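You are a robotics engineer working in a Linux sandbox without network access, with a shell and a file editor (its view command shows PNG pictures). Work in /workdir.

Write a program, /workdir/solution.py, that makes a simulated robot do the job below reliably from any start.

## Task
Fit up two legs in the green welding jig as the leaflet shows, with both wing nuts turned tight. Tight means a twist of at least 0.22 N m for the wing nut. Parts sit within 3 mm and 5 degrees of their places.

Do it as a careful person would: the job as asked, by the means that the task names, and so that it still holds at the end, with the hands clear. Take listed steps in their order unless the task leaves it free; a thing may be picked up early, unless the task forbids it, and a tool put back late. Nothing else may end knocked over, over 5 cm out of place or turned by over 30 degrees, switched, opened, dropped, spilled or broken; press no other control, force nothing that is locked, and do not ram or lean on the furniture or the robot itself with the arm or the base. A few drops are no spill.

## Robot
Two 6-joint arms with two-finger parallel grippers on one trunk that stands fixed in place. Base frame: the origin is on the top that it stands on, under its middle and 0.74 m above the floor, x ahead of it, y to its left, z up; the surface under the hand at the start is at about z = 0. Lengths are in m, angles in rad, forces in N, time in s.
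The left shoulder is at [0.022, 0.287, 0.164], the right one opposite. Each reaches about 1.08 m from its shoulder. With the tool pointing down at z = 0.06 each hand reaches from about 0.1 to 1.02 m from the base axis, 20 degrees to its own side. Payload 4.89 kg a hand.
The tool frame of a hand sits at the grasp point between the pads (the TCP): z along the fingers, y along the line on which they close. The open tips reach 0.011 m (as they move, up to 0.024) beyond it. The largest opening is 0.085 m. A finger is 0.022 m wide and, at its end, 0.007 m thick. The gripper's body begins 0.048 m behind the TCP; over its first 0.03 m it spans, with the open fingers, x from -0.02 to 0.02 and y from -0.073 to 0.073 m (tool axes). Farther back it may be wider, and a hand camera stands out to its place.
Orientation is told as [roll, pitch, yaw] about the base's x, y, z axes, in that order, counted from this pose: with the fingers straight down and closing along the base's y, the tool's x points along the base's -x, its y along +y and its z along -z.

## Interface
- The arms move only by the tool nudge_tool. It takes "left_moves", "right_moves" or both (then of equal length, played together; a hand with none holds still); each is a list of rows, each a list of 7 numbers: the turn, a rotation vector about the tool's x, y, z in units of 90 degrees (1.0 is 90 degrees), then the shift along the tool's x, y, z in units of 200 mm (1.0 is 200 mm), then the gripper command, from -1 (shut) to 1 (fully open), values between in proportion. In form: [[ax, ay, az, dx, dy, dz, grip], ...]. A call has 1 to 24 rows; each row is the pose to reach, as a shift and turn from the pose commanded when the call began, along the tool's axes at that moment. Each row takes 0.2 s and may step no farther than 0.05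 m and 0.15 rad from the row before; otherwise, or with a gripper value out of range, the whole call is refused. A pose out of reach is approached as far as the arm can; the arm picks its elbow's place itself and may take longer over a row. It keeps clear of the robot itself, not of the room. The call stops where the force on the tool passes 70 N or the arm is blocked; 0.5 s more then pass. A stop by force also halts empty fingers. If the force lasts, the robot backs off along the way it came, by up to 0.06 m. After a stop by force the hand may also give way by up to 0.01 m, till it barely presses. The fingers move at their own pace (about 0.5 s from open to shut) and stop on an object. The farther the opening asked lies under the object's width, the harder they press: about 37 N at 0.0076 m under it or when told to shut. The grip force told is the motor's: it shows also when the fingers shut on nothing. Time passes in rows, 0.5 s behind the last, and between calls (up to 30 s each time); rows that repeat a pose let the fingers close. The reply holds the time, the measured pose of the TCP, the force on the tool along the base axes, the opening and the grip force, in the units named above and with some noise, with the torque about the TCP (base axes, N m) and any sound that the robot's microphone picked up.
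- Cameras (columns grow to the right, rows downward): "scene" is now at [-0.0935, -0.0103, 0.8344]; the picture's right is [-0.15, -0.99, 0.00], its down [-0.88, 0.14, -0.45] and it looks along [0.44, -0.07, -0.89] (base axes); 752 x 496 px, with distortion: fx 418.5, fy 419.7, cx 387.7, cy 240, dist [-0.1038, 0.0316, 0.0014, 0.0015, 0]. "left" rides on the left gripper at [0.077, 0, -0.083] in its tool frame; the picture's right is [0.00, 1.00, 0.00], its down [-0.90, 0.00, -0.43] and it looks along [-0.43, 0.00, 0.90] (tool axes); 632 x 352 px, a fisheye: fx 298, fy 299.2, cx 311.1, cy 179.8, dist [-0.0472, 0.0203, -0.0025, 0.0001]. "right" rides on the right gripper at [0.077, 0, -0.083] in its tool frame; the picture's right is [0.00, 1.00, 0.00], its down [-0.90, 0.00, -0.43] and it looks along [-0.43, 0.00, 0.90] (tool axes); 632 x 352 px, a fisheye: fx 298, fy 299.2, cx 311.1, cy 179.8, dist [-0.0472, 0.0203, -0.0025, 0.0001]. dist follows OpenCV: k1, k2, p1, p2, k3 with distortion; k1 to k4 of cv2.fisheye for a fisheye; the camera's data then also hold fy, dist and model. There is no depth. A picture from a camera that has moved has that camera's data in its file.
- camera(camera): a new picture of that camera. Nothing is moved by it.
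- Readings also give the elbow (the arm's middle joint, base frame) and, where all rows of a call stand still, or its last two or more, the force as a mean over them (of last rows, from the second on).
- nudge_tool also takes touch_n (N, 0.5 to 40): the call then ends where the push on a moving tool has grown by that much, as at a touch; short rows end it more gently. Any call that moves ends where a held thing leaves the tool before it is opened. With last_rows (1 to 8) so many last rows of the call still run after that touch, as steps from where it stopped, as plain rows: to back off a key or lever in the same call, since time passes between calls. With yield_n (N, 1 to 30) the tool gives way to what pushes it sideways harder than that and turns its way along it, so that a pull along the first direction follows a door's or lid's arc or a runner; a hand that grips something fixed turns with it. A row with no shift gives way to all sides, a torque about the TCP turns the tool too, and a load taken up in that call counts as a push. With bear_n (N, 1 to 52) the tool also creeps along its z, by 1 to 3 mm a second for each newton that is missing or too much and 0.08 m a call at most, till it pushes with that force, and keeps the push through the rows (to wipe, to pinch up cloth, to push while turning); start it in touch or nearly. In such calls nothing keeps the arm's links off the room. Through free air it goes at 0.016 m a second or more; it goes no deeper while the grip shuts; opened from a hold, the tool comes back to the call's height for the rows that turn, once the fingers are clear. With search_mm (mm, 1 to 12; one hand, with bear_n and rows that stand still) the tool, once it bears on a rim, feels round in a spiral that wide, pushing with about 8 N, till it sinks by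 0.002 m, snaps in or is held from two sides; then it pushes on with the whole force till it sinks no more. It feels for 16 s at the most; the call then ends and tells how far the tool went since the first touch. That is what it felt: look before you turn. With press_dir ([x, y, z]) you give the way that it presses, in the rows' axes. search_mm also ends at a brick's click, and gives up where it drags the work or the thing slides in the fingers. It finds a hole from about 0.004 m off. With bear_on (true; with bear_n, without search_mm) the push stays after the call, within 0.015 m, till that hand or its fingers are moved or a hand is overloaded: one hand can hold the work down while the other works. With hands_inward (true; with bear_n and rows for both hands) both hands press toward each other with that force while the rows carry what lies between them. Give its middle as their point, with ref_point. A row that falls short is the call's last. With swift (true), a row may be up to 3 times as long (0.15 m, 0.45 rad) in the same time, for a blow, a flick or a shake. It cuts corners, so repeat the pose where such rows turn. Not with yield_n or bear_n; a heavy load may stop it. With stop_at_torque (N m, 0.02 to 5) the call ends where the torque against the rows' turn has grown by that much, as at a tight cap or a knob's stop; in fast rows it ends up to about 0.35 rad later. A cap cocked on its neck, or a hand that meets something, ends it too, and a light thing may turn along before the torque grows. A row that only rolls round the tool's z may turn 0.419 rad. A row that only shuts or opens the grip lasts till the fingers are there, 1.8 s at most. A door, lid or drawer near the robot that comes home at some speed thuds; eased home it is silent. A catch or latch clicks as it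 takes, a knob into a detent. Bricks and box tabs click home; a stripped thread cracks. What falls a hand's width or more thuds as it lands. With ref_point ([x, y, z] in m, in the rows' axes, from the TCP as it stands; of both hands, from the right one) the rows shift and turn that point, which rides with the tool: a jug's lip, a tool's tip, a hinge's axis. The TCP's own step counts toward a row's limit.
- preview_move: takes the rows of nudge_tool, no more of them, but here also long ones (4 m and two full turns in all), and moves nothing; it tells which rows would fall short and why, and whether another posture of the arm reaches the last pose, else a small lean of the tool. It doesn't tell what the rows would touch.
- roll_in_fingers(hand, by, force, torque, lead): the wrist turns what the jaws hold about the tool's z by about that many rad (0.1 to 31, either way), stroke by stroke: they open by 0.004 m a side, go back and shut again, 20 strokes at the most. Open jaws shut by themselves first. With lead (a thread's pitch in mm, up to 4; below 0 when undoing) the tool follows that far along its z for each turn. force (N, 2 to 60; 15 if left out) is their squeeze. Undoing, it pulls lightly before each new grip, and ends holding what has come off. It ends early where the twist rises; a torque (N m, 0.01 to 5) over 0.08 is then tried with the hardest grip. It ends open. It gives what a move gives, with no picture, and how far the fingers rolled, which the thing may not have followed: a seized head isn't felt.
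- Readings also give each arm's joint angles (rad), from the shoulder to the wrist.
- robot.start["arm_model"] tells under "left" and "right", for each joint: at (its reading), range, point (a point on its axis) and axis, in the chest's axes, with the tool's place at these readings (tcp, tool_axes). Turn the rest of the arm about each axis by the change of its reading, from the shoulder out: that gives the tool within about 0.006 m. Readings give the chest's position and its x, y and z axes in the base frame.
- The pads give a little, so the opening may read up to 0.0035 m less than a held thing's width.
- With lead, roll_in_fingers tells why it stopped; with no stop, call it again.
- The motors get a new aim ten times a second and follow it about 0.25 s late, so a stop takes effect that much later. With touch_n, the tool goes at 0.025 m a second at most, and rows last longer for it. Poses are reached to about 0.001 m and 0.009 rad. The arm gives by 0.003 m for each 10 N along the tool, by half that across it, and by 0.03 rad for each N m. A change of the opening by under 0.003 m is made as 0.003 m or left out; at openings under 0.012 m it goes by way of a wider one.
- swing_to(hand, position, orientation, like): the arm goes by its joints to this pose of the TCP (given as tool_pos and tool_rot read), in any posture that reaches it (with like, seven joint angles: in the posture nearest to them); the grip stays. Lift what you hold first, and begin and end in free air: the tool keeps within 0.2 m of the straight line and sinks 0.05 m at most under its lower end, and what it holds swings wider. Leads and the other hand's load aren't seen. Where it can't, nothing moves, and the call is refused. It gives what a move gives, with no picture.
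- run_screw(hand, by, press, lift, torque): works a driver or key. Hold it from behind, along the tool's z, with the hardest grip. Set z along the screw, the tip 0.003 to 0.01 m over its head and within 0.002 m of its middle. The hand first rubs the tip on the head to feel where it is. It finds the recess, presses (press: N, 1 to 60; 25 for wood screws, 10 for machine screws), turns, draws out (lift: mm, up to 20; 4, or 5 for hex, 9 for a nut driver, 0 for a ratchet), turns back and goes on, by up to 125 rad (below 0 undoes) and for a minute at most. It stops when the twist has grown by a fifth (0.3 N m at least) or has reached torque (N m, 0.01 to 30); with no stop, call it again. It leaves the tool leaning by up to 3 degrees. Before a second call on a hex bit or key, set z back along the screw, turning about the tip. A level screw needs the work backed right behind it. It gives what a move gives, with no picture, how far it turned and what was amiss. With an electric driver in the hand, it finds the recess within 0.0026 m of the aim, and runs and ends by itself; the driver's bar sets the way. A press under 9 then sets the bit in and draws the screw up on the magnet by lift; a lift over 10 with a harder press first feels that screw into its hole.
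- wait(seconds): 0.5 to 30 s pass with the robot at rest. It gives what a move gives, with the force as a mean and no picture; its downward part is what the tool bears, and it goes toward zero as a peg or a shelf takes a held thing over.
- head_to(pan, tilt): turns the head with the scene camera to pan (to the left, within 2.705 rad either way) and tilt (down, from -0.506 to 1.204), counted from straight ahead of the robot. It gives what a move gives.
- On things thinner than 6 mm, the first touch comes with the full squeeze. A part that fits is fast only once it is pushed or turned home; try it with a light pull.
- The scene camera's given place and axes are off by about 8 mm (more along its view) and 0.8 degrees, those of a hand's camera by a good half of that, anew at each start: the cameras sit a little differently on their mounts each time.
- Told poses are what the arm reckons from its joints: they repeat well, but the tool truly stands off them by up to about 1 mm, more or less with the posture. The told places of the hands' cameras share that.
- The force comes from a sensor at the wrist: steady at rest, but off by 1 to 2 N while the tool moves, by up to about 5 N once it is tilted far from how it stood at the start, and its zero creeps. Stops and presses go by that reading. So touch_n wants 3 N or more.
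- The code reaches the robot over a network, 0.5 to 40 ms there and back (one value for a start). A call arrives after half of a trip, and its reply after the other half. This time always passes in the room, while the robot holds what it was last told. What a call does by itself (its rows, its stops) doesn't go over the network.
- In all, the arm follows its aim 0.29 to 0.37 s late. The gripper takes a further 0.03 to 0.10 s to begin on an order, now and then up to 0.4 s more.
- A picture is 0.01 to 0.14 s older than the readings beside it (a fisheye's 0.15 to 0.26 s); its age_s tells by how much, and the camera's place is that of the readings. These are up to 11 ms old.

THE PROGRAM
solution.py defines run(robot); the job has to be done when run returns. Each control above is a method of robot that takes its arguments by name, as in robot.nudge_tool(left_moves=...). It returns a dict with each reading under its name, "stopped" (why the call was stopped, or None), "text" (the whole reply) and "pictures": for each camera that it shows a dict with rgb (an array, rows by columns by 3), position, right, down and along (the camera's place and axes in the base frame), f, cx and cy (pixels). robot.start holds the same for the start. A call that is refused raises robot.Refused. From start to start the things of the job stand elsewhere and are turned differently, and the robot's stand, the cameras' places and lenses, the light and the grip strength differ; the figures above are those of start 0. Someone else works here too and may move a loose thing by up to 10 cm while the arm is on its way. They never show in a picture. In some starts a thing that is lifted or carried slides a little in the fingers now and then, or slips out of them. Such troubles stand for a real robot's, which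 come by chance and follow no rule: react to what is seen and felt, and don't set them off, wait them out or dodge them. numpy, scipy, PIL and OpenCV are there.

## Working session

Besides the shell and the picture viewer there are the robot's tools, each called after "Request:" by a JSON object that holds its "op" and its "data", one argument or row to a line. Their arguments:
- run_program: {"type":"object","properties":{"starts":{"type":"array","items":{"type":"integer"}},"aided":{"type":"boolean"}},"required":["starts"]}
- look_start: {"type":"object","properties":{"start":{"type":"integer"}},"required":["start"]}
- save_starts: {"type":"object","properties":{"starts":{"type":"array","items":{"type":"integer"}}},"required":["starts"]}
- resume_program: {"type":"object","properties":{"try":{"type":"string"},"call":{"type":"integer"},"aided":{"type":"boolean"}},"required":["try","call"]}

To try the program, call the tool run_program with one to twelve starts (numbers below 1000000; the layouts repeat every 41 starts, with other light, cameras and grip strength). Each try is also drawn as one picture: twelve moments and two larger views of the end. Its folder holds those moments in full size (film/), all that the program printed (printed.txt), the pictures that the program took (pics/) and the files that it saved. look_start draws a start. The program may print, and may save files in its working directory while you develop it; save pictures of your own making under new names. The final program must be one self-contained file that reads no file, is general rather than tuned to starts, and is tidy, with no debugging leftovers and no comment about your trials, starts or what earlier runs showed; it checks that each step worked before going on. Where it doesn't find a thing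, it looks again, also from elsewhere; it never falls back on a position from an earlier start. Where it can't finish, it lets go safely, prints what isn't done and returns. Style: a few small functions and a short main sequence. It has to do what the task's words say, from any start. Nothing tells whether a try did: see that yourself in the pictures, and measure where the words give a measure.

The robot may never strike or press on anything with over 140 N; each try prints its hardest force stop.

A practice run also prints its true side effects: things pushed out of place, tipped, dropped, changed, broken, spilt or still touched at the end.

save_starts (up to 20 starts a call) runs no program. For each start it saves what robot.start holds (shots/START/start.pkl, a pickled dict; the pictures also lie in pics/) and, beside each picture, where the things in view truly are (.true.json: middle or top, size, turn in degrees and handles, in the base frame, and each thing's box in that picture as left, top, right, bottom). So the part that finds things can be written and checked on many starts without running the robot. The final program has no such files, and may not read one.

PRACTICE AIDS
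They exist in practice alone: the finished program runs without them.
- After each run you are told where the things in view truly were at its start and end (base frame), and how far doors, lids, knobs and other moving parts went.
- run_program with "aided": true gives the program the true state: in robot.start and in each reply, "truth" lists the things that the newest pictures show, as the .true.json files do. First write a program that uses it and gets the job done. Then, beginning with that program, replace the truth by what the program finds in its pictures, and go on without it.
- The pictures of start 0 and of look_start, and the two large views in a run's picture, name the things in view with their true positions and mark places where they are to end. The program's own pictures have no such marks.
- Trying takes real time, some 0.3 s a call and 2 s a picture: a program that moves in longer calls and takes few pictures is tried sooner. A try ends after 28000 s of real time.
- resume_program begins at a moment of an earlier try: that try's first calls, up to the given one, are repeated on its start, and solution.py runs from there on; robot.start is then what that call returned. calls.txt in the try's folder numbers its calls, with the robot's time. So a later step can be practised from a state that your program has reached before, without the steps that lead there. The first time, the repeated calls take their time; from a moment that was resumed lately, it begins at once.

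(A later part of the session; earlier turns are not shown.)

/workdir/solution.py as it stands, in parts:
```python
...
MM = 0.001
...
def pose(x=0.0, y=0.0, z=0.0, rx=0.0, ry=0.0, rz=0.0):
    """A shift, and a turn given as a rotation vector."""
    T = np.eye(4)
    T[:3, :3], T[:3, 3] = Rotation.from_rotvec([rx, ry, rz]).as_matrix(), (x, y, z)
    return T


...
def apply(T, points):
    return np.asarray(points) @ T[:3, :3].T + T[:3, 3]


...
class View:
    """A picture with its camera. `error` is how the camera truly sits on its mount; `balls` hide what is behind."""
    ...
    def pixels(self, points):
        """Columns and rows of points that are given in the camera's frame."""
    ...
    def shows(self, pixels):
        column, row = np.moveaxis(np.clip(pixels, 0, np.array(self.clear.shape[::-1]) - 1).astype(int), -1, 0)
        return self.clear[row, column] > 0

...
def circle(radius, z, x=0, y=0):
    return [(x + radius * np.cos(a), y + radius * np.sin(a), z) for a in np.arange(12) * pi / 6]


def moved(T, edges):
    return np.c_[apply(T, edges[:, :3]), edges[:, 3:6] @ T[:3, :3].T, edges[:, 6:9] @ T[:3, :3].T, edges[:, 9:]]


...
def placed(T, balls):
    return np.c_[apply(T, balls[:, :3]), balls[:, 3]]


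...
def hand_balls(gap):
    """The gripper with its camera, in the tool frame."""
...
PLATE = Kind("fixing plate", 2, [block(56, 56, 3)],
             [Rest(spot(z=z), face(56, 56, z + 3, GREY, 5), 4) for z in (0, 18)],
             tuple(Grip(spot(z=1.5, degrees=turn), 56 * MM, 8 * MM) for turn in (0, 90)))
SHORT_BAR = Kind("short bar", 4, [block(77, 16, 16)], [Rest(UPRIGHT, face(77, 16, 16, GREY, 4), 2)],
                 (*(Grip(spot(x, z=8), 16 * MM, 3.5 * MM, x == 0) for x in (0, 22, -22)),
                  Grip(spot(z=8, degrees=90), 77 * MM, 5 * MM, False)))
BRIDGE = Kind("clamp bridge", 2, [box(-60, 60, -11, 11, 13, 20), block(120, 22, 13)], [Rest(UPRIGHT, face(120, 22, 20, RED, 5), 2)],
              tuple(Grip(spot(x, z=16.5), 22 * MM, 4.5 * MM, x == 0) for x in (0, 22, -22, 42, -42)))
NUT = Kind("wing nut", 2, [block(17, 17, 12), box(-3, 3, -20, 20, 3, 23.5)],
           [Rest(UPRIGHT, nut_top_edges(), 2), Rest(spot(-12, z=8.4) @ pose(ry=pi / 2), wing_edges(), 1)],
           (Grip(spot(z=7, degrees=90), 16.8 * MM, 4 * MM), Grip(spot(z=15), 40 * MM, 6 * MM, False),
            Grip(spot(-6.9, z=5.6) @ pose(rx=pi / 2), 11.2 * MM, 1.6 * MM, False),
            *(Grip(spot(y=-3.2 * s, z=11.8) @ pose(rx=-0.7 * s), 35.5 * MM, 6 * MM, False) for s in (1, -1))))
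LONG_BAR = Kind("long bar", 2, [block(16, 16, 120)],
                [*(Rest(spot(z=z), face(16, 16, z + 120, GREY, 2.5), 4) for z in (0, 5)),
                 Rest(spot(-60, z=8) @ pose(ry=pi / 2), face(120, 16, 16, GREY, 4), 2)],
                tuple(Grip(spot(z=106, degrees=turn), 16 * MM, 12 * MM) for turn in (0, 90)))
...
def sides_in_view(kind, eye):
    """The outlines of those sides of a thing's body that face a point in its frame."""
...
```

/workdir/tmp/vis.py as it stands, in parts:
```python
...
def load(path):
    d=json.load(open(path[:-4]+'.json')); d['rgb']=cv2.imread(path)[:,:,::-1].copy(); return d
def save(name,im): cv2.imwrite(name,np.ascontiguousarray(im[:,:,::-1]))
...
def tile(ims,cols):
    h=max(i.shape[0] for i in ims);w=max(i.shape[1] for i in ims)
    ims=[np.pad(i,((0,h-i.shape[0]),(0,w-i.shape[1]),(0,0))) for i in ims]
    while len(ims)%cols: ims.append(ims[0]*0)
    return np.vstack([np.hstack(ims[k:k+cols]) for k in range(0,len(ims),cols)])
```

```bash
cd /workdir && for s in 8 3 10; do echo == $s; sed -n '/MOVE wing/,$p' runs/017_start$s/dev.txt | grep -v '^#\|^CREEP' | cut -c1-150; done
```

```text
== 8
MOVE wing nut right 1 1.1 [ 0.3569 -0.2781  0.0084] [ 0.36 -0.34  0.  ] [-0.5271  0.2261 -0.8192]
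MEASURE wing nut 0.93 0.94 [-0.0501  0.1641  0.0294  9.8917] [-0.0501  0.1641  0.      0.      0.      9.8917]
TRUTH hover [ 0.2  0.1 -0.8] -179.0 1 [0.052, 0.077]
SET [ 0.162   0.2    -0.3585  4.3822 -2.7898  1.8566]
MOVE wing nut right 0 0.15 [ 0.36 -0.34  0.  ] None [-0.  0. -1.]
MEASURE wing nut 0.73 0.78 [ 0.2474 -0.0268  0.0078  4.7876] [ 1.2474 -0.0268  0.      0.      0.      4.7876]
TRUTH hover [ 0.2 -0.   3.9] -179.0 0 [0.071, 0.095]
LOWER [-0.2595  1.1073 -4.7988 -1.9908  2.987   2.6293] [ 0.  -0.3  0. ]
START [-0.3541  1.2071 -3.6983  8.9999 10.0013  2.5814] [ 0.3 -0.3  0.3] stopped in row 3 (right hand): it sank and bears again, or is held from two s
TURN 1 2.899999999999986 [-0.07 -0.13  0.03] [ 9.3  1.  -1. ] 0.0167 None
TURN 2 6.2999999999999865 [-0.1  -0.2   0.02] [6.  4.2 0.1] 0.0167 None
TURN 3 5.399999999999988 [ 0.   -0.27  0.03] [ 8.8  4.  -0.1] 0.0167 None
TURN 4 4.899999999999988 [-0.05 -0.14  0.02] [ 9.5  4.  -0.8] 0.0167 None
TURN 5 4.799999999999985 [-0.05 -0.42  0.03] [11.2  3.2  0.3] 0.0167 None
TURN 6 3.599999999999992 [-0.09 -0.32  0.02] [16.   4.3 -0.2] 0.0167 None
TURN 7 4.399999999999987 [ 0.11 -0.55  0.03] [22.7  1.8 -0.4] 0.0167 None
TURN 8 3.99999999999999 [ 0.29 -0.44  0.13] [23.   8.3  0.8] 0.0167 None
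TURN 9 0.19999999999999185 [ 0.16  0.02 -0.02] [ 0.4  0.  -0.3] 0.0041 stop
TRUTH placed [-0.6  0.2  3.3] 9.0 0 [0.051, 0.075]
MOVE wing nut right 1 1.12 [ 0.4865 -0.3894  0.0084] [ 0.38   -0.408   0.0084] [ 0.  0. -1.]
MEASURE wing nut 0.91 0.95 [-0.0215 -0.3295  0.0064  2.2641] [-0.0215 -0.3295  0.      0.      0.      2.2641]
TRUTH hover [-0.1  1.5 -0.1] 1.0 91 [0.07, 0.087]
SET [-0.4428  0.5    -0.0009 -2.9962 -1.9943 -3.7993]
MOVE wing nut right 1 0.9 [ 0.38   -0.408   0.0084] [ 0.38 -0.42  0.  ] [ 0.      0.8192 -0.5736]
MEASURE wing nut 0.91 0.66 [  0.6949   0.6365  -0.0127 -11.6813] [-1.3311 -1.3362  0.      0.      0.     28.3187]
TRUTH hover [-0.2  0.1  0.2] -168.0 1 [0.063, 0.087]
SET [-0.0834  0.4     0.2298  1.8832 -2.2038 -0.1646]
MOVE wing nut right 0 0.08 [ 0.38 -0.42  0.  ] None [-0.  0. -1.]
MEASURE wing nut 0.79 0.82 [ -0.2415  -0.7627   0.0036 -31.7931] [  1.9467   1.2018   0.       0.       0.     208.2069]
TRUTH hover [-0.3 -0.5  2.5] 119.0 0 [0.069, 0.093]
LOWER [-0.1697  0.481  -5.3    -1.9976 -2.0024  2.4268] [-0.4 -1.  -0.1]
START [-0.4065  0.6906 -5.1     9.9889  5.0221  4.4038] [0.7 0.1 0.1] stopped in row 3 (right hand): it sank and bears again, or is held from two side
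TURN 1 4.600000000000007 [-0.06  0.1   0.06] [ 6.6 -7.7 -0.2] 0.0167 None
TURN 2 5.600000000000008 [-0.08 -0.1   0.03] [  9.7 -10.9  -0.3] 0.0167 None
TURN 3 7.200000000000012 [-0.31 -0.23  0.03] [ 14.  -19.    1.6] 0.0167 None
TURN 4 5.20000000000001 [-0.1  -0.4   0.18] [ 25.4 -13.3   0.1] 0.0167 None
TURN 5 3.700000000000009 [ 0.03  0.06 -0.02] [ 0.5 -0.3  0. ] 0.0 None
== 3
MOVE wing nut right 1 1.26 [ 0.4547 -0.2709  0.0084] [ 0.44   -0.488   0.0084] [ 0.  0. -1.]
MEASURE wing nut 0.92 0.81 [ 0.2176  0.0353  0.0035 25.2087] [ 0.2176  0.0353  0.      0.      0.     25.2087]
TRUTH hover [ 0.5 -1.4  0.1] -1.0 90 [0.07, 0.088]
SET [ 0.1503  0.6     0.1    -1.9948 -2.0052  5.2017]
MOVE wing nut right 1 0.98 [ 0.44   -0.488   0.0084] [ 0.44 -0.5   0.  ] [ 0.      0.8192 -0.5736]
MEASURE wing nut 0.92 0.78 [ 0.8435  0.4083 -0.0107 -7.7224] [  1.8592  -1.6258   0.       0.       0.     -47.7224]
TRUTH hover [ 0.1 -0.9 -2. ] 146.0 1 [0.061, 0.085]
SET [-0.9938 -0.8485 -1.7979  4.0832  0.7905 -1.3155]
MOVE wing nut right 0 0.14 [ 0.44 -0.5   0.  ] None [-0.  0. -1.]
MEASURE wing nut 0.79 0.75 [ 0.2172 -0.2676  0.0056 -6.6112] [ -1.8553  -0.9262   0.       0.       0.     193.3888]
TROUBLE wing nut the fingers met something on the way down
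== 10
MOVE wing nut right 1 1.3 [ 0.462  -0.404   0.0084] [ 0.3285 -0.5515  0.0084] [-0.0536  0.2532 -0.9659]
MEASURE wing nut 0.91 0.89 [ 0.274  -0.3626 -0.0006 -6.7199] [ 0.274  -0.3626  0.      0.      0.     -6.7199]
TRUTH hover [-0.1 -0.   0.7] -43.0 90 [0.069, 0.086]
SET [-0.0372 -0.0707 -0.1135 -0.1031 -0.0025  0.3846]
MOVE wing nut right 1 0.94 [ 0.3285 -0.5515  0.0084] [ 0.34 -0.56  0.  ] [ 0.5792  0.5792 -0.5736]
MEASURE wing nut 0.92 0.64 [ 0.8372 -0.0301 -0.0111 -3.9022] [ 2.252  -1.4108  0.      0.      0.     36.0978]
TRUTH hover [-0.2  0.3 -2.6] 146.0 1 [0.06, 0.084]
SET [-1.5034 -0.7778 -1.9271 -2.0734 -1.2095 -2.9452]
MOVE wing nut right 0 0.12 [ 0.34 -0.56  0.  ] None [-0.  0. -1.]
MEASURE wing nut 0.83 0.85 [ 0.4061 -0.0456  0.0124  8.5218] [ -1.7143  -0.6711   0.       0.       0.     208.5218]
TROUBLE wing nut it slipped from the fingers
FOUND leaflet 0 0.56 [ 0.5472 -0.0815  0.    ] 0.91
FOUND post block 0 0.77 [ 0.3747 -0.3687  0.    ] 0.74
FOUND long bar 1 0.84 [ 0.3805 -0.3388  0.005 ] 0.81
FOUND long bar 1 0.71 [ 0.3401 -0.4907  0.005 ] 0.23
FOUND wing nut 1 0.92 [ 0.3498 -0.2785  0.0084] 0.98
MOVE wing nut right 1 1.62 [ 0.3498 -0.2785  0.0084] [ 0.508  -0.54    0.0084] [ 0.1172 -0.2308 -0.9659]
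MEASURE wing nut 0.92 0.8 [-0.0273 -0.2735  0.0121 17.615 ] [ -0.0382  -0.2722   0.       0.       0.     -22.385 ]
TRUTH hover [-0.1  0.  -0.6] 93.0 91 [0.069, 0.086]
SET [-0.1496 -0.3     0.1436  0.4141 -2.0033  1.5379]
MOVE wing nut right 1 1.14 [ 0.508  -0.54    0.0084] [ 0.54 -0.44  0.  ] [-0.5736  0.     -0.8192]
MEASURE wing nut 0.9 0.52 [-0.4724  0.4302  0.0017  4.0066] [ -0.5205  -2.6294   0.       0.       0.     124.0066]
TROUBLE wing nut the fingers did not close on it
FOUND leaflet 0 0.56 [ 0.547  -0.0815  0.    ] 0.93
FOUND post block 0 0.77 [ 0.3749 -0.3687  0.    ] 0.72
FOUND long bar 1 0.84 [ 0.3806 -0.3389  0.005 ] 0.81
FOUND long bar 1 0.72 [ 0.3686 -0.3976  0.005 ] 0.81
TROUBLE wing nut none was found
FOUND leaflet 0 0.56 [ 0.547  -0.0815  0.    ] 0.91
FOUND post block 0 0.78 [ 0.375  -0.3689  0.    ] 0.74
FOUND long bar 1 0.85 [ 0.3808 -0.3389  0.005 ] 0.83
FOUND long bar 1 0.74 [ 0.3684 -0.3978  0.005 ] 0.85
```

```bash
cd /workdir && c(){ cut -c1-260; }; echo ==3; grep -B3 -A4 'TROUBLE' runs/017_start3/dev.txt | c; echo ==10; grep -B5 'TROUBLE.*fingers' runs/017_start10/dev.txt | c; echo ==11; grep -v '^#\|FOUND\|GAUGE\|BEAR\|LOWER' runs/017_start11/dev.txt | tail -n +22 | c; grep -B4 -A2 -m1 'TROUBLE' runs/017_start11/dev.txt | c
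```

```text
==3
#319 camera {'camera': 'right'}
MEASURE wing nut 0.79 0.75 [ 0.2172 -0.2676  0.0056 -6.6112] [ -1.8553  -0.9262   0.       0.       0.     193.3888]
#320 t574.0 nudge r 2  [0.4403, -0.5005, 0.0668] [0.005, 0.0, 2.501] F [-0.6, -0.7, 0.3] T [0.1, -0.1, 0.03] gap 0.0292 0.0 right hand out of reach, approached as far as the arm can: row 2 (row 2: joint 6 at its end (1 is at the shoulder); short by 0.009 m and
TROUBLE wing nut the fingers met something on the way down
#321 t575.3 nudge r 2  [0.4402, -0.5005, 0.0667] [0.005, 0.0, 2.501] F [-1.0, -0.6, 0.5] T [0.08, -0.15, 0.02] gap 0.0412 0.0
#322 t576.9 nudge r 5  [0.4404, -0.5001, 0.1364] [0.005, 0.0, 2.501] F [0.2, -0.9, -1.0] T [0.11, -0.01, -0.01] gap 0.0412 0.1
#323 camera {'camera': 'scene'}
==10
MEASURE fixing plate 0.86 0.96 [-0.0275  0.1946  0.0043  1.3497] [1.2152 0.8697 0.     0.     0.     1.3497]
#85 t152.8 nudge l 2  [0.4965, 0.1879, 0.0608] [0.002, 0.002, 1.86] F [0.4, 0.1, -0.3] T [-0.03, 0.03, 0.01] gap 0.0684 0.0
#86 t155.1 nudge l 8 {'touch_n': 6} [0.4973, 0.1879, 0.0312] [0.002, 0.002, 1.863] F [-0.2, 0.2, -0.4] T [-0.04, -0.03, -0.01] gap 0.0684 0.1
#87 t156.4 nudge l 2  [0.4973, 0.1879, 0.0313] [0.002, 0.002, 1.863] F [0.4, 0.4, -0.3] T [-0.07, 0.02, -0.01] gap 0.056 24.7
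#88 t157.8 nudge l 4  [0.4974, 0.1881, 0.0616] [0.0, 0.002, 1.863] F [0.4, 0.4, -0.2] T [-0.05, 0.06, -0.02] gap 0.0 19.3 stopped in row 4 (left hand): the held thing left the tool; the commanded pose is now the measured one
TROUBLE fixing plate it slipped from the fingers
--
MEASURE wing nut 0.83 0.85 [ 0.4061 -0.0456  0.0124  8.5218] [ -1.7143  -0.6711   0.       0.       0.     208.5218]
#388 t717.6 nudge r 2  [0.3387, -0.5612, 0.0571] [0.002, 0.002, -0.581] F [0.2, 0.2, 0.7] T [0.0, 0.04, 0.04] gap 0.0293 0.1
#389 t719.9 nudge r 8 {'touch_n': 6} [0.3386, -0.5612, 0.0273] [0.002, 0.002, -0.581] F [-0.1, -0.4, 0.6] T [0.08, -0.02, 0.03] gap 0.0293 0.1
#390 t721.2 nudge r 2  [0.3386, -0.5612, 0.0272] [0.002, 0.002, -0.581] F [-0.2, -0.3, 0.6] T [0.05, -0.02, 0.04] gap 0.0168 24.9
#391 t723.0 nudge r 4  [0.3389, -0.5611, 0.058] [0.002, 0.002, -0.581] F [0.2, -0.3, 0.0] T [0.05, 0.03, 0.01] gap 0.0 19.1 stopped in row 4 (right hand): the held thing left the tool; the commanded pose is now the measured one
TROUBLE wing nut it slipped from the fingers
--
#457 camera {'camera': 'right'}
MEASURE wing nut 0.9 0.52 [-0.4724  0.4302  0.0017  4.0066] [ -0.5205  -2.6294   0.       0.       0.     124.0066]
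#458 t851.8 nudge r 2  [0.5305, -0.5413, 0.0573] [0.0, -0.613, -3.018] F [-1.2, -2.1, 2.9] T [0.28, -0.36, -0.14] gap 0.0512 0.0
#459 t854.0 nudge r 8 {'touch_n': 6} [0.5306, -0.5413, 0.0272] [0.0, -0.613, -3.016] F [-1.2, -2.2, 3.4] T [0.3, -0.42, -0.14] gap 0.0512 0.2
#460 t856.0 nudge r 2  [0.5307, -0.5413, 0.0273] [0.002, -0.613, -3.018] F [-0.7, -2.1, 2.9] T [0.28, -0.34, -0.13] gap 0.0 19.7
TROUBLE wing nut the fingers did not close on it
==11
MOVE short bar left 0 0.08 [0.3553 0.5656 0.    ] None [-0.  0. -1.]
MEASURE short bar 0.91 0.98 [-0.3095 -0.1492  0.0206 -2.111 ] [-0.2833  1.2648  0.      0.      0.     -2.111 ]
TRUTH hover [0.  0.4 0.4] -180.0 90 [0.067, 0.083]
TRUTH placed [-0.3  0.1  0. ] -180.0 90 [0.024, 0.04]
MOVE short bar left 0 0.36 [0.1644 0.2032 0.    ] [0.36 0.56 0.  ] [-0.2588 -0.0037 -0.9659]
MEASURE short bar 0.9 0.99 [-0.1507 -0.2797  0.0225 -4.8799] [-0.1507 -0.2797  0.      0.      0.     -4.8799]
TRUTH hover [-0.4  0.6 -0.1] -135.0 90 [0.068, 0.084]
SET [-0.0382 -0.6364  0.3208 -2.2086  0.0062 -0.778 ]
MOVE short bar left 0 0.11 [0.36 0.56 0.  ] None [ 0. -0. -1.]
MEASURE short bar 0.92 0.96 [-0.0803  0.035   0.0083 -2.1166] [-0.7875  0.7421  0.      0.      0.     -2.1166]
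TRUTH hover [ 0.  -0.2 -0.8] -90.0 90 [0.065, 0.082]
TRUTH placed [ 0.  -0.7  0. ] -90.0 90 [0.024, 0.04]
MOVE short bar left 1 1.53 [0.1706 0.3651 0.    ] [0.36 0.56 0.  ] [-0.7272 -0.3771 -0.5736]
MEASURE short bar 0.92 0.96 [ 0.1396 -0.1294 -0.0069 -4.7618] [ 0.1396 -0.1294  0.      0.      0.     -4.7618]
TROUBLE short bar it slipped from the fingers
MOVE short bar left 1 1.57 [0.172  0.3652 0.    ] [0.36 0.56 0.  ] [-0.7144 -0.4009 -0.5736]
MEASURE short bar 0.91 0.96 [ 0.3439  0.0778 -0.0084 -1.8879] [ 0.3439  0.0778  0.      0.      0.     -1.8879]
TROUBLE short bar the left arm did not get through
MOVE short bar left 0 0.15 [0.344  0.5785 0.    ] None [-0.  0. -1.]
MEASURE short bar 0.91 0.96 [-0.3149 -0.1185  0.0084  0.5748] [-0.6097  1.2646  0.      0.      0.      0.5748]
TROUBLE short bar the left arm did not get through
#147 t282.0 nudge l 2  [0.2815, 0.3134, 0.0283] [0.003, 0.262, 0.012] F [0.2, 0.3, 0.7] T [-0.04, 0.03, 0.0] gap 0.016 31.2
#148 t283.5 nudge l 4  [0.2811, 0.313, 0.0584] [0.005, 0.263, 0.012] F [0.8, 0.7, -1.4] T [-0.11, 0.09, 0.02] gap 0.016 30.7
#149 t284.6 nudge l 2  [0.2911, 0.3129, 0.0971] [-0.005, 0.262, 0.002] F [-0.3, 0.2, -2.2] T [-0.06, 0.0, 0.0] gap 0.016 30.5
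#150 t289.8 nudge l 23  [0.3486, 0.5712, 0.0972] [-0.002, 0.26, 2.356] F [0.8, -1.2, 0.0] T [0.17, 0.09, 0.03] gap 0.0 22.3 stopped in row 23 (left hand): the held thing left the tool; the commanded pose is now the measured one
TROUBLE short bar the left arm did not get through
#151 t291.1 nudge l 2  [0.3486, 0.5712, 0.0972] [-0.002, 0.26, 2.356] F [0.5, -1.3, 0.1] T [0.18, 0.04, 0.03] gap 0.0119 0.0
#152 t293.0 nudge l 6  [0.3409, 0.578, 0.166] [-0.003, 0.26, 2.356] F [0.5, -0.8, -0.6] T [0.07, 0.03, 0.01] gap 0.0119 0.0
```

```bash
cd /workdir/tmp && cat > m.py <<'E'
import sys,pickle,numpy as np,cv2
from vis import *
ims=[]
for s in (8,10,3):
    S,cal=pickle.load(open(f'../runs/017_start{s}/log.pkl','rb'))
    for x in S:
        if x['tag']=='hover' and x['kind']=='wing nut':
            im=cv2.resize((255*(x['pic']['rgb'][170:300,235:395]/255.)**0.7).astype(np.uint8),None,fx=2.2,fy=2.2,interpolation=cv2.INTER_CUBIC)
            cv2.putText(im,f"{s} g{x['grip']}",(3,14),0,0.5,(255,255,0)); ims.append(im)
save('a.png',tile(ims,4))
E
python3 m.py
```

```text
(no output)
```

View /workdir/tmp/a.png

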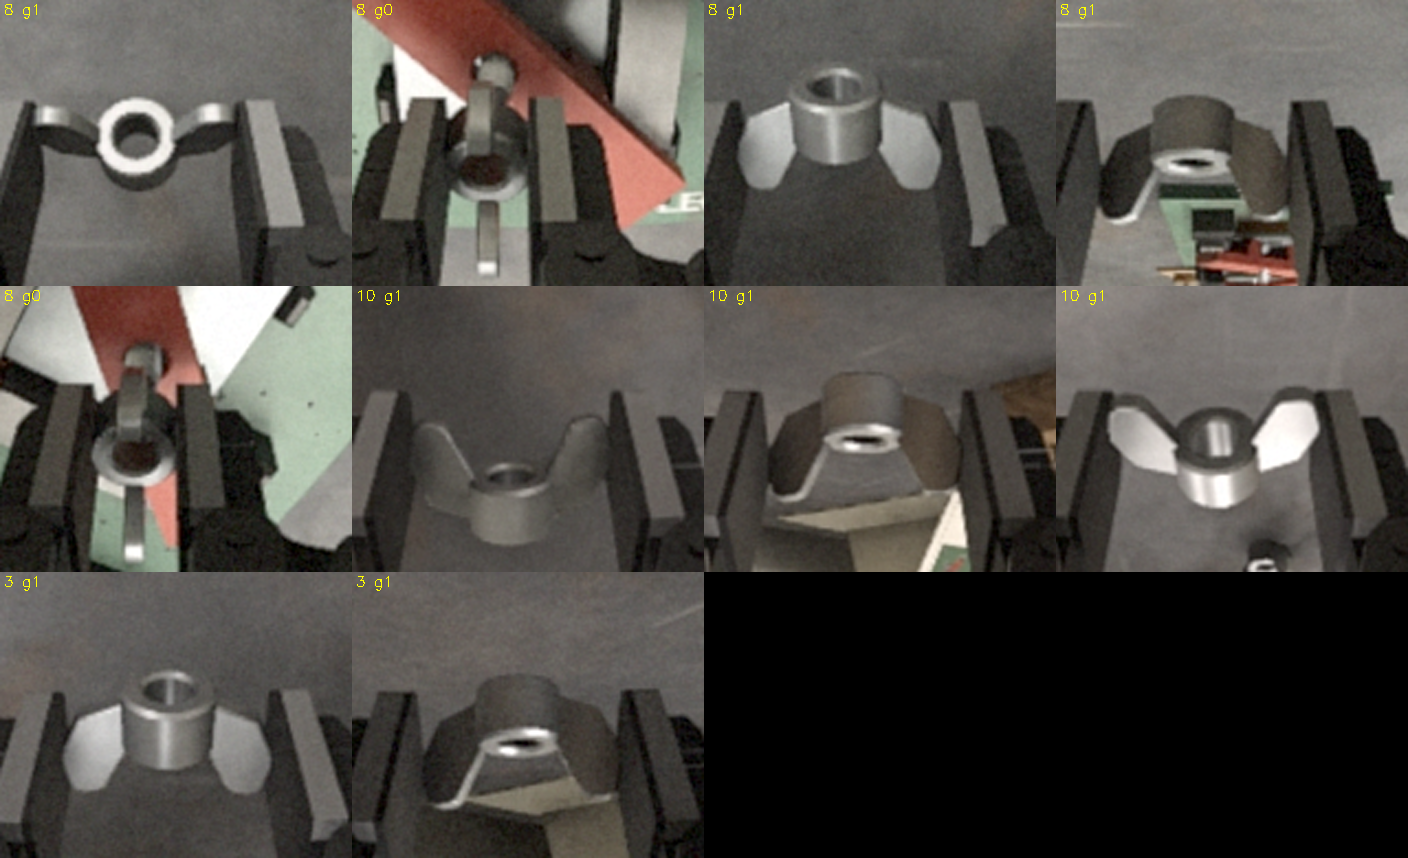

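```bash
cd /workdir && grep -B4 'TROUBLE' runs/017_start11/dev.txt | tail -n +6| cut -c1-230; grep -h 'heard' runs/017*/dev.txt | cut -c1-40,150-400; sed -n '/TURN 6/,/TRUTH placed/p' runs/017_start8/dev.txt | cut -c1-230 | head -40
```

```text
--
#265 t509.9 nudge l 2  [0.2025, 0.3815, 0.0549] [-0.005, 0.962, 0.475] F [1.8, -1.2, 1.4] T [0.12, 0.1, -0.28] gap 0.0286 0.1
#266 t512.2 nudge l 8 {'touch_n': 6} [0.2029, 0.3818, 0.0243] [-0.005, 0.96, 0.474] F [1.8, -1.2, 1.8] T [0.15, 0.06, -0.25] gap 0.0286 0.0
#267 t513.5 nudge l 2  [0.203, 0.3818, 0.0244] [-0.005, 0.96, 0.474] F [2.0, -1.7, 1.6] T [0.17, 0.07, -0.28] gap 0.016 30.5
#268 t514.8 nudge l 4  [0.2025, 0.3815, 0.0544] [-0.006, 0.958, 0.475] F [1.9, -2.0, 0.7] T [0.15, 0.19, -0.37] gap 0.0 21.8 stopped in row 4 (left hand): the held thing left the tool; the commanded pose is now the measured one
TROUBLE short bar it slipped from the fingers
--
#319 t616.9 nudge l 2  [0.204, 0.3831, 0.0246] [0.009, 0.958, 0.516] F [1.6, -1.3, 1.4] T [0.09, 0.11, -0.24] gap 0.016 30.5
#320 t618.4 nudge l 4  [0.2036, 0.3827, 0.0549] [0.009, 0.956, 0.518] F [1.8, -1.4, -0.9] T [0.13, 0.13, -0.3] gap 0.016 30.9
#321 t619.5 nudge l 2  [0.2315, 0.3986, 0.0782] [-0.005, 0.956, 0.506] F [1.6, -1.2, 0.0] T [0.16, 0.0, -0.24] gap 0.016 30.9
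#322 t624.0 nudge l 19  [0.3108, 0.6087, 0.078] [0.0, 0.957, 2.354] F [2.8, -2.9, 0.5] T [0.25, 0.23, 0.03] gap 0.0 25.1 stopped in row 19 (left hand): the held thing left the tool; the commanded pose is now the measured one
TROUBLE short bar the left arm did not get through
--
#374 t727.1 nudge l 2  [0.3431, 0.5776, 0.0288] [-0.002, 0.0, 2.148] F [0.8, 0.1, -0.3] T [-0.04, 0.17, 0.0] gap 0.016 30.7
#375 t728.6 nudge l 4  [0.3429, 0.5775, 0.0587] [-0.002, 0.0, 2.148] F [0.0, 0.0, -2.7] T [-0.02, -0.02, -0.01] gap 0.016 30.9
#376 t729.7 nudge l 2  [0.3431, 0.5774, 0.0997] [-0.002, 0.0, 2.148] F [0.3, 0.8, -2.3] T [-0.13, 0.02, -0.01] gap 0.016 30.9
#377 t731.5 nudge l 20  [0.4007, 0.525, 0.1296] [0.002, 0.0, 1.605] F [-0.3, 0.4, -0.4] T [-0.08, -0.03, 0.0] gap 0.0 24.8 heard: thud stopped in row 6 (left hand): the held thing left the tool; the commanded pose is now the measu
TROUBLE short bar the left arm did not get through
#377 t731.5 nudge l 20  [0.4007, 0.525,  6 (left hand): the held thing left the tool; the commanded pose is now the measured one
TURN 6 3.599999999999992 [-0.09 -0.32  0.02] [16.   4.3 -0.2] 0.0167 None
#343 t654.5 nudge r 2  [0.3444, 0.0769, 0.0789] [0.014, -0.009, -0.003] F [0.7, -0.2, -0.4] T [0.02, 0.08, -0.01] gap 0.0524 0.2
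#344 t659.0 nudge r 19  [0.3378, 0.0762, 0.0785] [0.005, -0.021, 2.492] F [0.2, -0.6, -0.3] T [0.08, -0.01, -0.01] gap 0.0524 0.0
#345 t660.5 nudge r 2  [0.3409, 0.0787, 0.0802] [-0.007, -0.02, 2.491] F [8.1, 7.5, 0.0] T [0.16, -0.19, 0.02] gap 0.0167 43.9
#346 t664.9 nudge r 19 {'stop_at_torque': 0.3} [0.3458, 0.0767, 0.0798] [0.014, -0.004, -0.002] F [22.7, 1.8, -0.4] T [0.11, -0.55, 0.03] gap 0.0167 43.7
TURN 7 4.399999999999987 [ 0.11 -0.55  0.03] [22.7  1.8 -0.4] 0.0167 None
#347 t666.2 nudge r 3  [0.3457, 0.0765, 0.0798] [0.014, -0.001, -0.071] F [23.4, 2.3, -0.1] T [0.07, -0.46, 0.01] gap 0.0167 43.6
CREEP [ 0.07 -0.46  0.01] [23.4  2.3 -0.1] 0.0167
#348 t667.5 nudge r 3  [0.3457, 0.0763, 0.0798] [0.016, 0.0, -0.139] F [23.1, 2.5, -1.0] T [-0.1, -0.49, 0.0] gap 0.0167 44.3
CREEP [-0.1  -0.49  0.  ] [23.1  2.5 -1. ] 0.0167
#349 t668.7 nudge r 3  [0.3456, 0.0762, 0.0798] [0.012, 0.0, -0.209] F [22.9, -0.6, -0.3] T [-0.12, -0.54, 0.03] gap 0.0167 44.4
CREEP [-0.12 -0.54  0.03] [22.9 -0.6 -0.3] 0.0167
#350 t670.0 nudge r 3  [0.3455, 0.0762, 0.0797] [0.013, 0.002, -0.279] F [22.8, -1.4, -0.8] T [-0.14, -0.48, 0.01] gap 0.0167 44.0
CREEP [-0.14 -0.48  0.01] [22.8 -1.4 -0.8] 0.0167
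#351 t671.3 nudge r 3  [0.3454, 0.076, 0.0797] [0.01, 0.002, -0.351] F [23.2, -0.8, -0.4] T [-0.12, -0.44, 0.01] gap 0.0167 43.9
CREEP [-0.12 -0.44  0.01] [23.2 -0.8 -0.4] 0.0167
#352 t672.5 nudge r 3  [0.3453, 0.0759, 0.0797] [0.011, 0.004, -0.419] F [22.1, -1.1, -0.4] T [-0.1, -0.57, 0.01] gap 0.0167 44.0
CREEP [-0.1  -0.57  0.01] [22.1 -1.1 -0.4] 0.0167
#353 t673.8 nudge r 3  [0.3453, 0.0757, 0.0797] [0.009, 0.005, -0.49] F [23.0, -1.4, -0.1] T [-0.07, -0.43, 0.01] gap 0.0167 43.7
CREEP [-0.07 -0.43  0.01] [23.  -1.4 -0.1] 0.0167
#354 t675.1 nudge r 3  [0.3452, 0.0757, 0.0795] [0.009, 0.005, -0.559] F [22.6, -1.3, 0.1] T [-0.09, -0.47, -0.01] gap 0.0167 44.1
CREEP [-0.09 -0.47 -0.01] [22.6 -1.3  0.1] 0.0167
#355 t676.4 nudge r 3  [0.3451, 0.0756, 0.0794] [0.009, 0.005, -0.633] F [19.9, -4.1, -0.4] T [-0.1, -0.3, 0.03] gap 0.0167 43.9
CREEP [-0.1  -0.3   0.03] [19.9 -4.1 -0.4] 0.0167
#356 t678.2 nudge r 2  [0.3452, 0.0756, 0.0794] [0.007, 0.007, -0.634] F [0.6, 0.3, -0.2] T [-0.04, 0.08, 0.0] gap 0.0517 0.0
#357 t682.9 nudge r 20  [0.3305, 0.0764, 0.077] [0.039, -0.026, 1.969] F [0.4, -0.1, -1.4] T [0.03, -0.01, -0.01] gap 0.052 0.1
#358 t684.4 nudge r 2  [0.3409, 0.082, 0.0792] [-0.003, -0.033, 1.974] F [33.5, 20.0, -0.2] T [0.47, -0.53, 0.17] gap 0.0167 43.9
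#359 t689.0 nudge r 19 {'stop_at_torque': 0.3} [0.338, 0.0797, 0.0794] [0.012, 0.021, -0.512] F [23.0, 8.3, 0.8] T [0.29, -0.44, 0.13] gap 0.0167 43.3
TURN 8 3.99999999999999 [ 0.29 -0.44  0.13] [23.   8.3  0.8] 0.0167 None
#360 t690.3 nudge r 3  [0.3382, 0.08, 0.0795] [0.012, 0.023, -0.581] F [23.7, 11.9, 0.0] T [0.22, -0.35, 0.15] gap 0.0167 44.0
CREEP [ 0.22 -0.35  0.15] [23.7 11.9  0. ] 0.0167
#361 t691.6 nudge r 3  [0.3384, 0.0804, 0.0792] [0.012, 0.023, -0.648] F [24.1, 13.4, -0.3] T [0.28, -0.48, 0.18] gap 0.0167 43.5
CREEP [ 0.28 -0.48  0.18] [24.1 13.4 -0.3] 0.0167
#362 t692.9 nudge r 3  [0.3387, 0.0807, 0.0793] [0.009, 0.027, -0.724] F [23.4, 12.9, -0.4] T [0.3, -0.55, 0.16] gap 0.0167 43.9
CREEP [ 0.3  -0.55  0.16] [23.4 12.9 -0.4] 0.0167
#363 t694.1 nudge r 3  [0.3388, 0.081, 0.0797] [0.009, 0.026, -0.791] F [26.3, 15.6, -0.4] T [0.34, -0.49, 0.2] gap 0.0167 44.1
CREEP [ 0.34 -0.49  0.2 ] [26.3 15.6 -0.4] 0.0167
#364 t695.4 nudge r 3  [0.3392, 0.0813, 0.0797] [0.007, 0.03, -0.862] F [26.6, 15.6, -0.5] T [0.35, -0.64, 0.21] gap 0.0167 43.2
CREEP [ 0.35 -0.64  0.21] [26.6 15.6 -0.5] 0.0167
#365 t696.6 nudge r 3  [0.3395, 0.0816, 0.0795] [0.01, 0.031, -0.929] F [28.1, 17.0, -0.3] T [0.29, -0.51, 0.21] gap 0.0167 44.0
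```

```bash
cd /workdir/tmp && cat > m.py <<'E'
import sys,pickle,numpy as np,cv2
sys.path.insert(0,'..')
from solution import *
from vis import *
S,cal=pickle.load(open(f'../runs/017_start10/log.pkl','rb'))
ims=[]
for x in S:
    if x['n'] in (454,457,384,387) or (x['n']>458 and x['arm']=='right' and len(ims)<6):
        v=View(x['pic'],cal[x['arm']][0]); c=np.array((0.508,-0.54,0.008) if x['n']>400 else (0.34,-0.56,0.01))
        p=v.pixels(apply(inv(v.pose),c))
        im=cv2.getRectSubPix(x['pic']['rgb'],(110,110),tuple(map(float,p))); ims.append(cv2.resize(im,(330,330),interpolation=cv2.INTER_CUBIC))
        print(x['n'],[(t['centre'],t['yaw'],t['tilt'],t['foot_top_z']) for t in x['truth'] if t['name']=='wing nut'])
save('a.png',tile(ims,3))
st=pickle.load(open('../shots/0/start.pkl','rb'))
print([j['range'] for j in st['arm_model']['right']['joints']] if 'joints' in st['arm_model']['right'] else st['arm_model']['right'])
E
python3 m.py
```

```text
384 [([0.346, -0.267, 0.009], -152.0, 90, [0.0, 0.017]), ([0.34, -0.56, 0.012], 147.0, 0, [0.0, 0.024])]
387 [([0.346, -0.267, 0.009], -152.0, 90, [0.0, 0.017]), ([0.34, -0.56, 0.012], 147.0, 0, [0.0, 0.024])]
454 [([0.52, -0.541, 0.008], 93.0, 90, [-0.004, 0.021]), ([0.341, -0.562, 0.012], 146.0, 0, [0.0, 0.024])]
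457 [([0.52, -0.541, 0.008], 93.0, 90, [-0.004, 0.021]), ([0.341, -0.562, 0.012], 146.0, 0, [0.0, 0.024])]
487 [([0.496, -0.565, 0.012], -85.0, 0, [0.0, 0.024]), ([0.341, -0.562, 0.012], 146.0, 0, [0.0, 0.024])]
490 [([0.496, -0.565, 0.012], -85.0, 0, [0.0, 0.024]), ([0.341, -0.562, 0.012], 146.0, 0, [0.0, 0.024])]
{'at': [-0.18658, 0.24819, 0.0, 1.41319, 1.66155, 1.57202, -0.18692], 'range': [[-2.96706, 2.96706], [-1.65806, 1.95477], [0.0, 0.0], [0.03491, 2.86234], [-1.15192, 4.76475], [-2.96706, 2.96706], [-3.05433, 3.05433]], 'point': [[0.06, -0.42, 0.0], [0.0856, -0.2844, 0.0], [0.0856, -0.2844, 0.0], [0.1639, -0.4325, 0.412], [0.5475, -0.5049, 0.3765], [0.5711, -0.3801, 0.3765], [0.6693, -0.3988, 0.2766]], 'axis': [[0.0, 0.0, 1.0], [0.1855, 0.9826, 0.0], [0.0, 0.0, 0.0], [0.1855, 0.9826, 0.0], [-0.1855, -0.9826, 0.0], [-0.9826, 0.1855, -0.0001], [-0.0001, -0.0012, -1.0]], 'slides': [False, False, False, False, False, False, False], 'tcp': [0.6693, -0.3989, 0.1345], 'tool_axes': [[-1.0, -0.0004, 0.0001], [-0.0004, 1.0, -0.0012], [-0.0001, -0.0012, -1.0]]}
```

View /workdir/tmp/a.png

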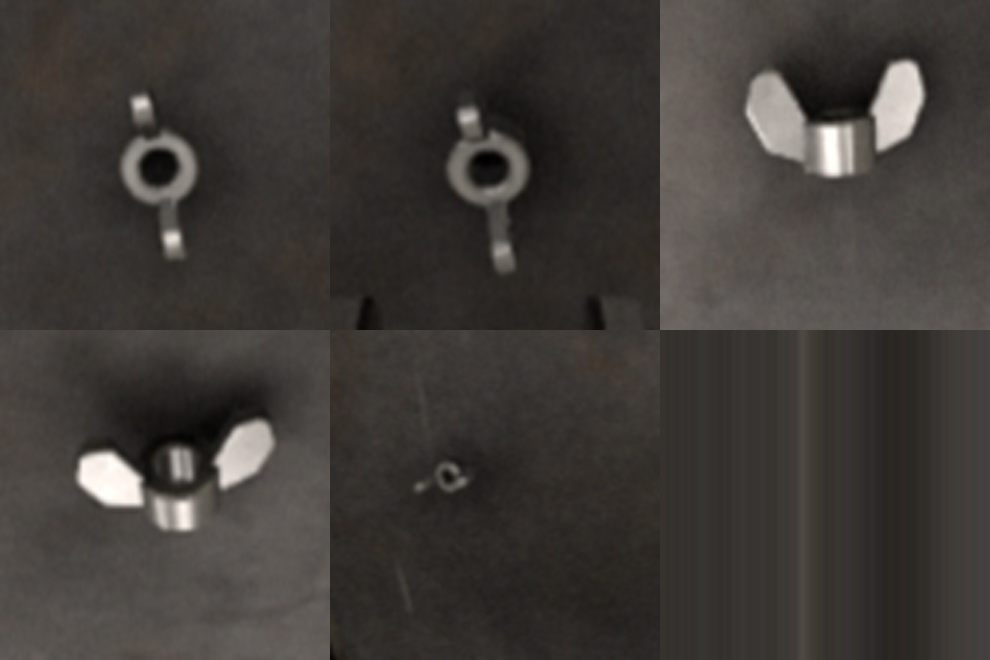

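```bash
cd /workdir
cd tmp && cat > gg.py <<'E'
import sys,pickle,glob,numpy as np,cv2
sys.path.insert(0,'..')
from solution import *
from vis import tile,save
KINDS={k.name:k for k in (PLATE,SHORT_BAR,BRIDGE,NUT,LONG_BAR)}
def cases(pat='017*'):
  for f in sorted(glob.glob(f'../runs/{pat}/log.pkl')):
    S,cal=pickle.load(open(f,'rb'))
    for x in S:
        if x['tag']=='hover' and not x['rest'] and x['kind']!='wing nut':
            b=hand_balls(x['gap']); v=View(x['pic'],cal[x['arm']][0],placed(x['tool'],b[b[:,2]>-0.075]))
            k=KINDS[x['kind']]; held=x['tool']@inv(x['hold'])
            c=apply(held,[0,0,{'fixing plate':1.5,'short bar':8,'clamp bridge':10,'wing nut':12,'long bar':60}[k.name]*MM])
            t=min([t for t in x['truth'] if t['name']==k.name],key=lambda t:norm(t['centre']-c))
            yield f.split('/')[2],x,v,k,held,(t['centre']-c)
if __name__=='__main__':
  ims=[]
  for i,(f,x,v,k,held,d) in enumerate(cases()):
    if i in (7,10,14,15,23,25):
        e=moved(inv(v.pose)@held,sides_in_view(k,apply(inv(held),v.pose[:3,3])))
        im=cv2.resize(x['pic']['rgb'],None,fx=2,fy=2,interpolation=cv2.INTER_CUBIC)
        P=v.pixels(e[:,:3])
        for p,ok in zip(P,v.shows(P)): cv2.circle(im,(int(p[0]*2+1),int(p[1]*2+1)),1,(255,255,0) if ok else (0,0,255),-1)
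        ims.append(im[150:,420:840]); print(i,f,k.name,d*1000)
  save('a.png',tile(ims,3))
E
python3 gg.py
```

```text
7 017_start10 clamp bridge [ 1.1775 -0.7532  0.6002]
10 017_start11 short bar [-0.0413 -0.0208  0.1   ]
14 017_start3 fixing plate [ 0.3002 -0.3628  0.5999]
15 017_start3 short bar [-0.2702  0.1059  0.6011]
23 017_start8 short bar [ 0.8487  0.1582 -1.9991]
25 017_start8 short bar [ 0.3314 -0.0353 -0.5002]
```

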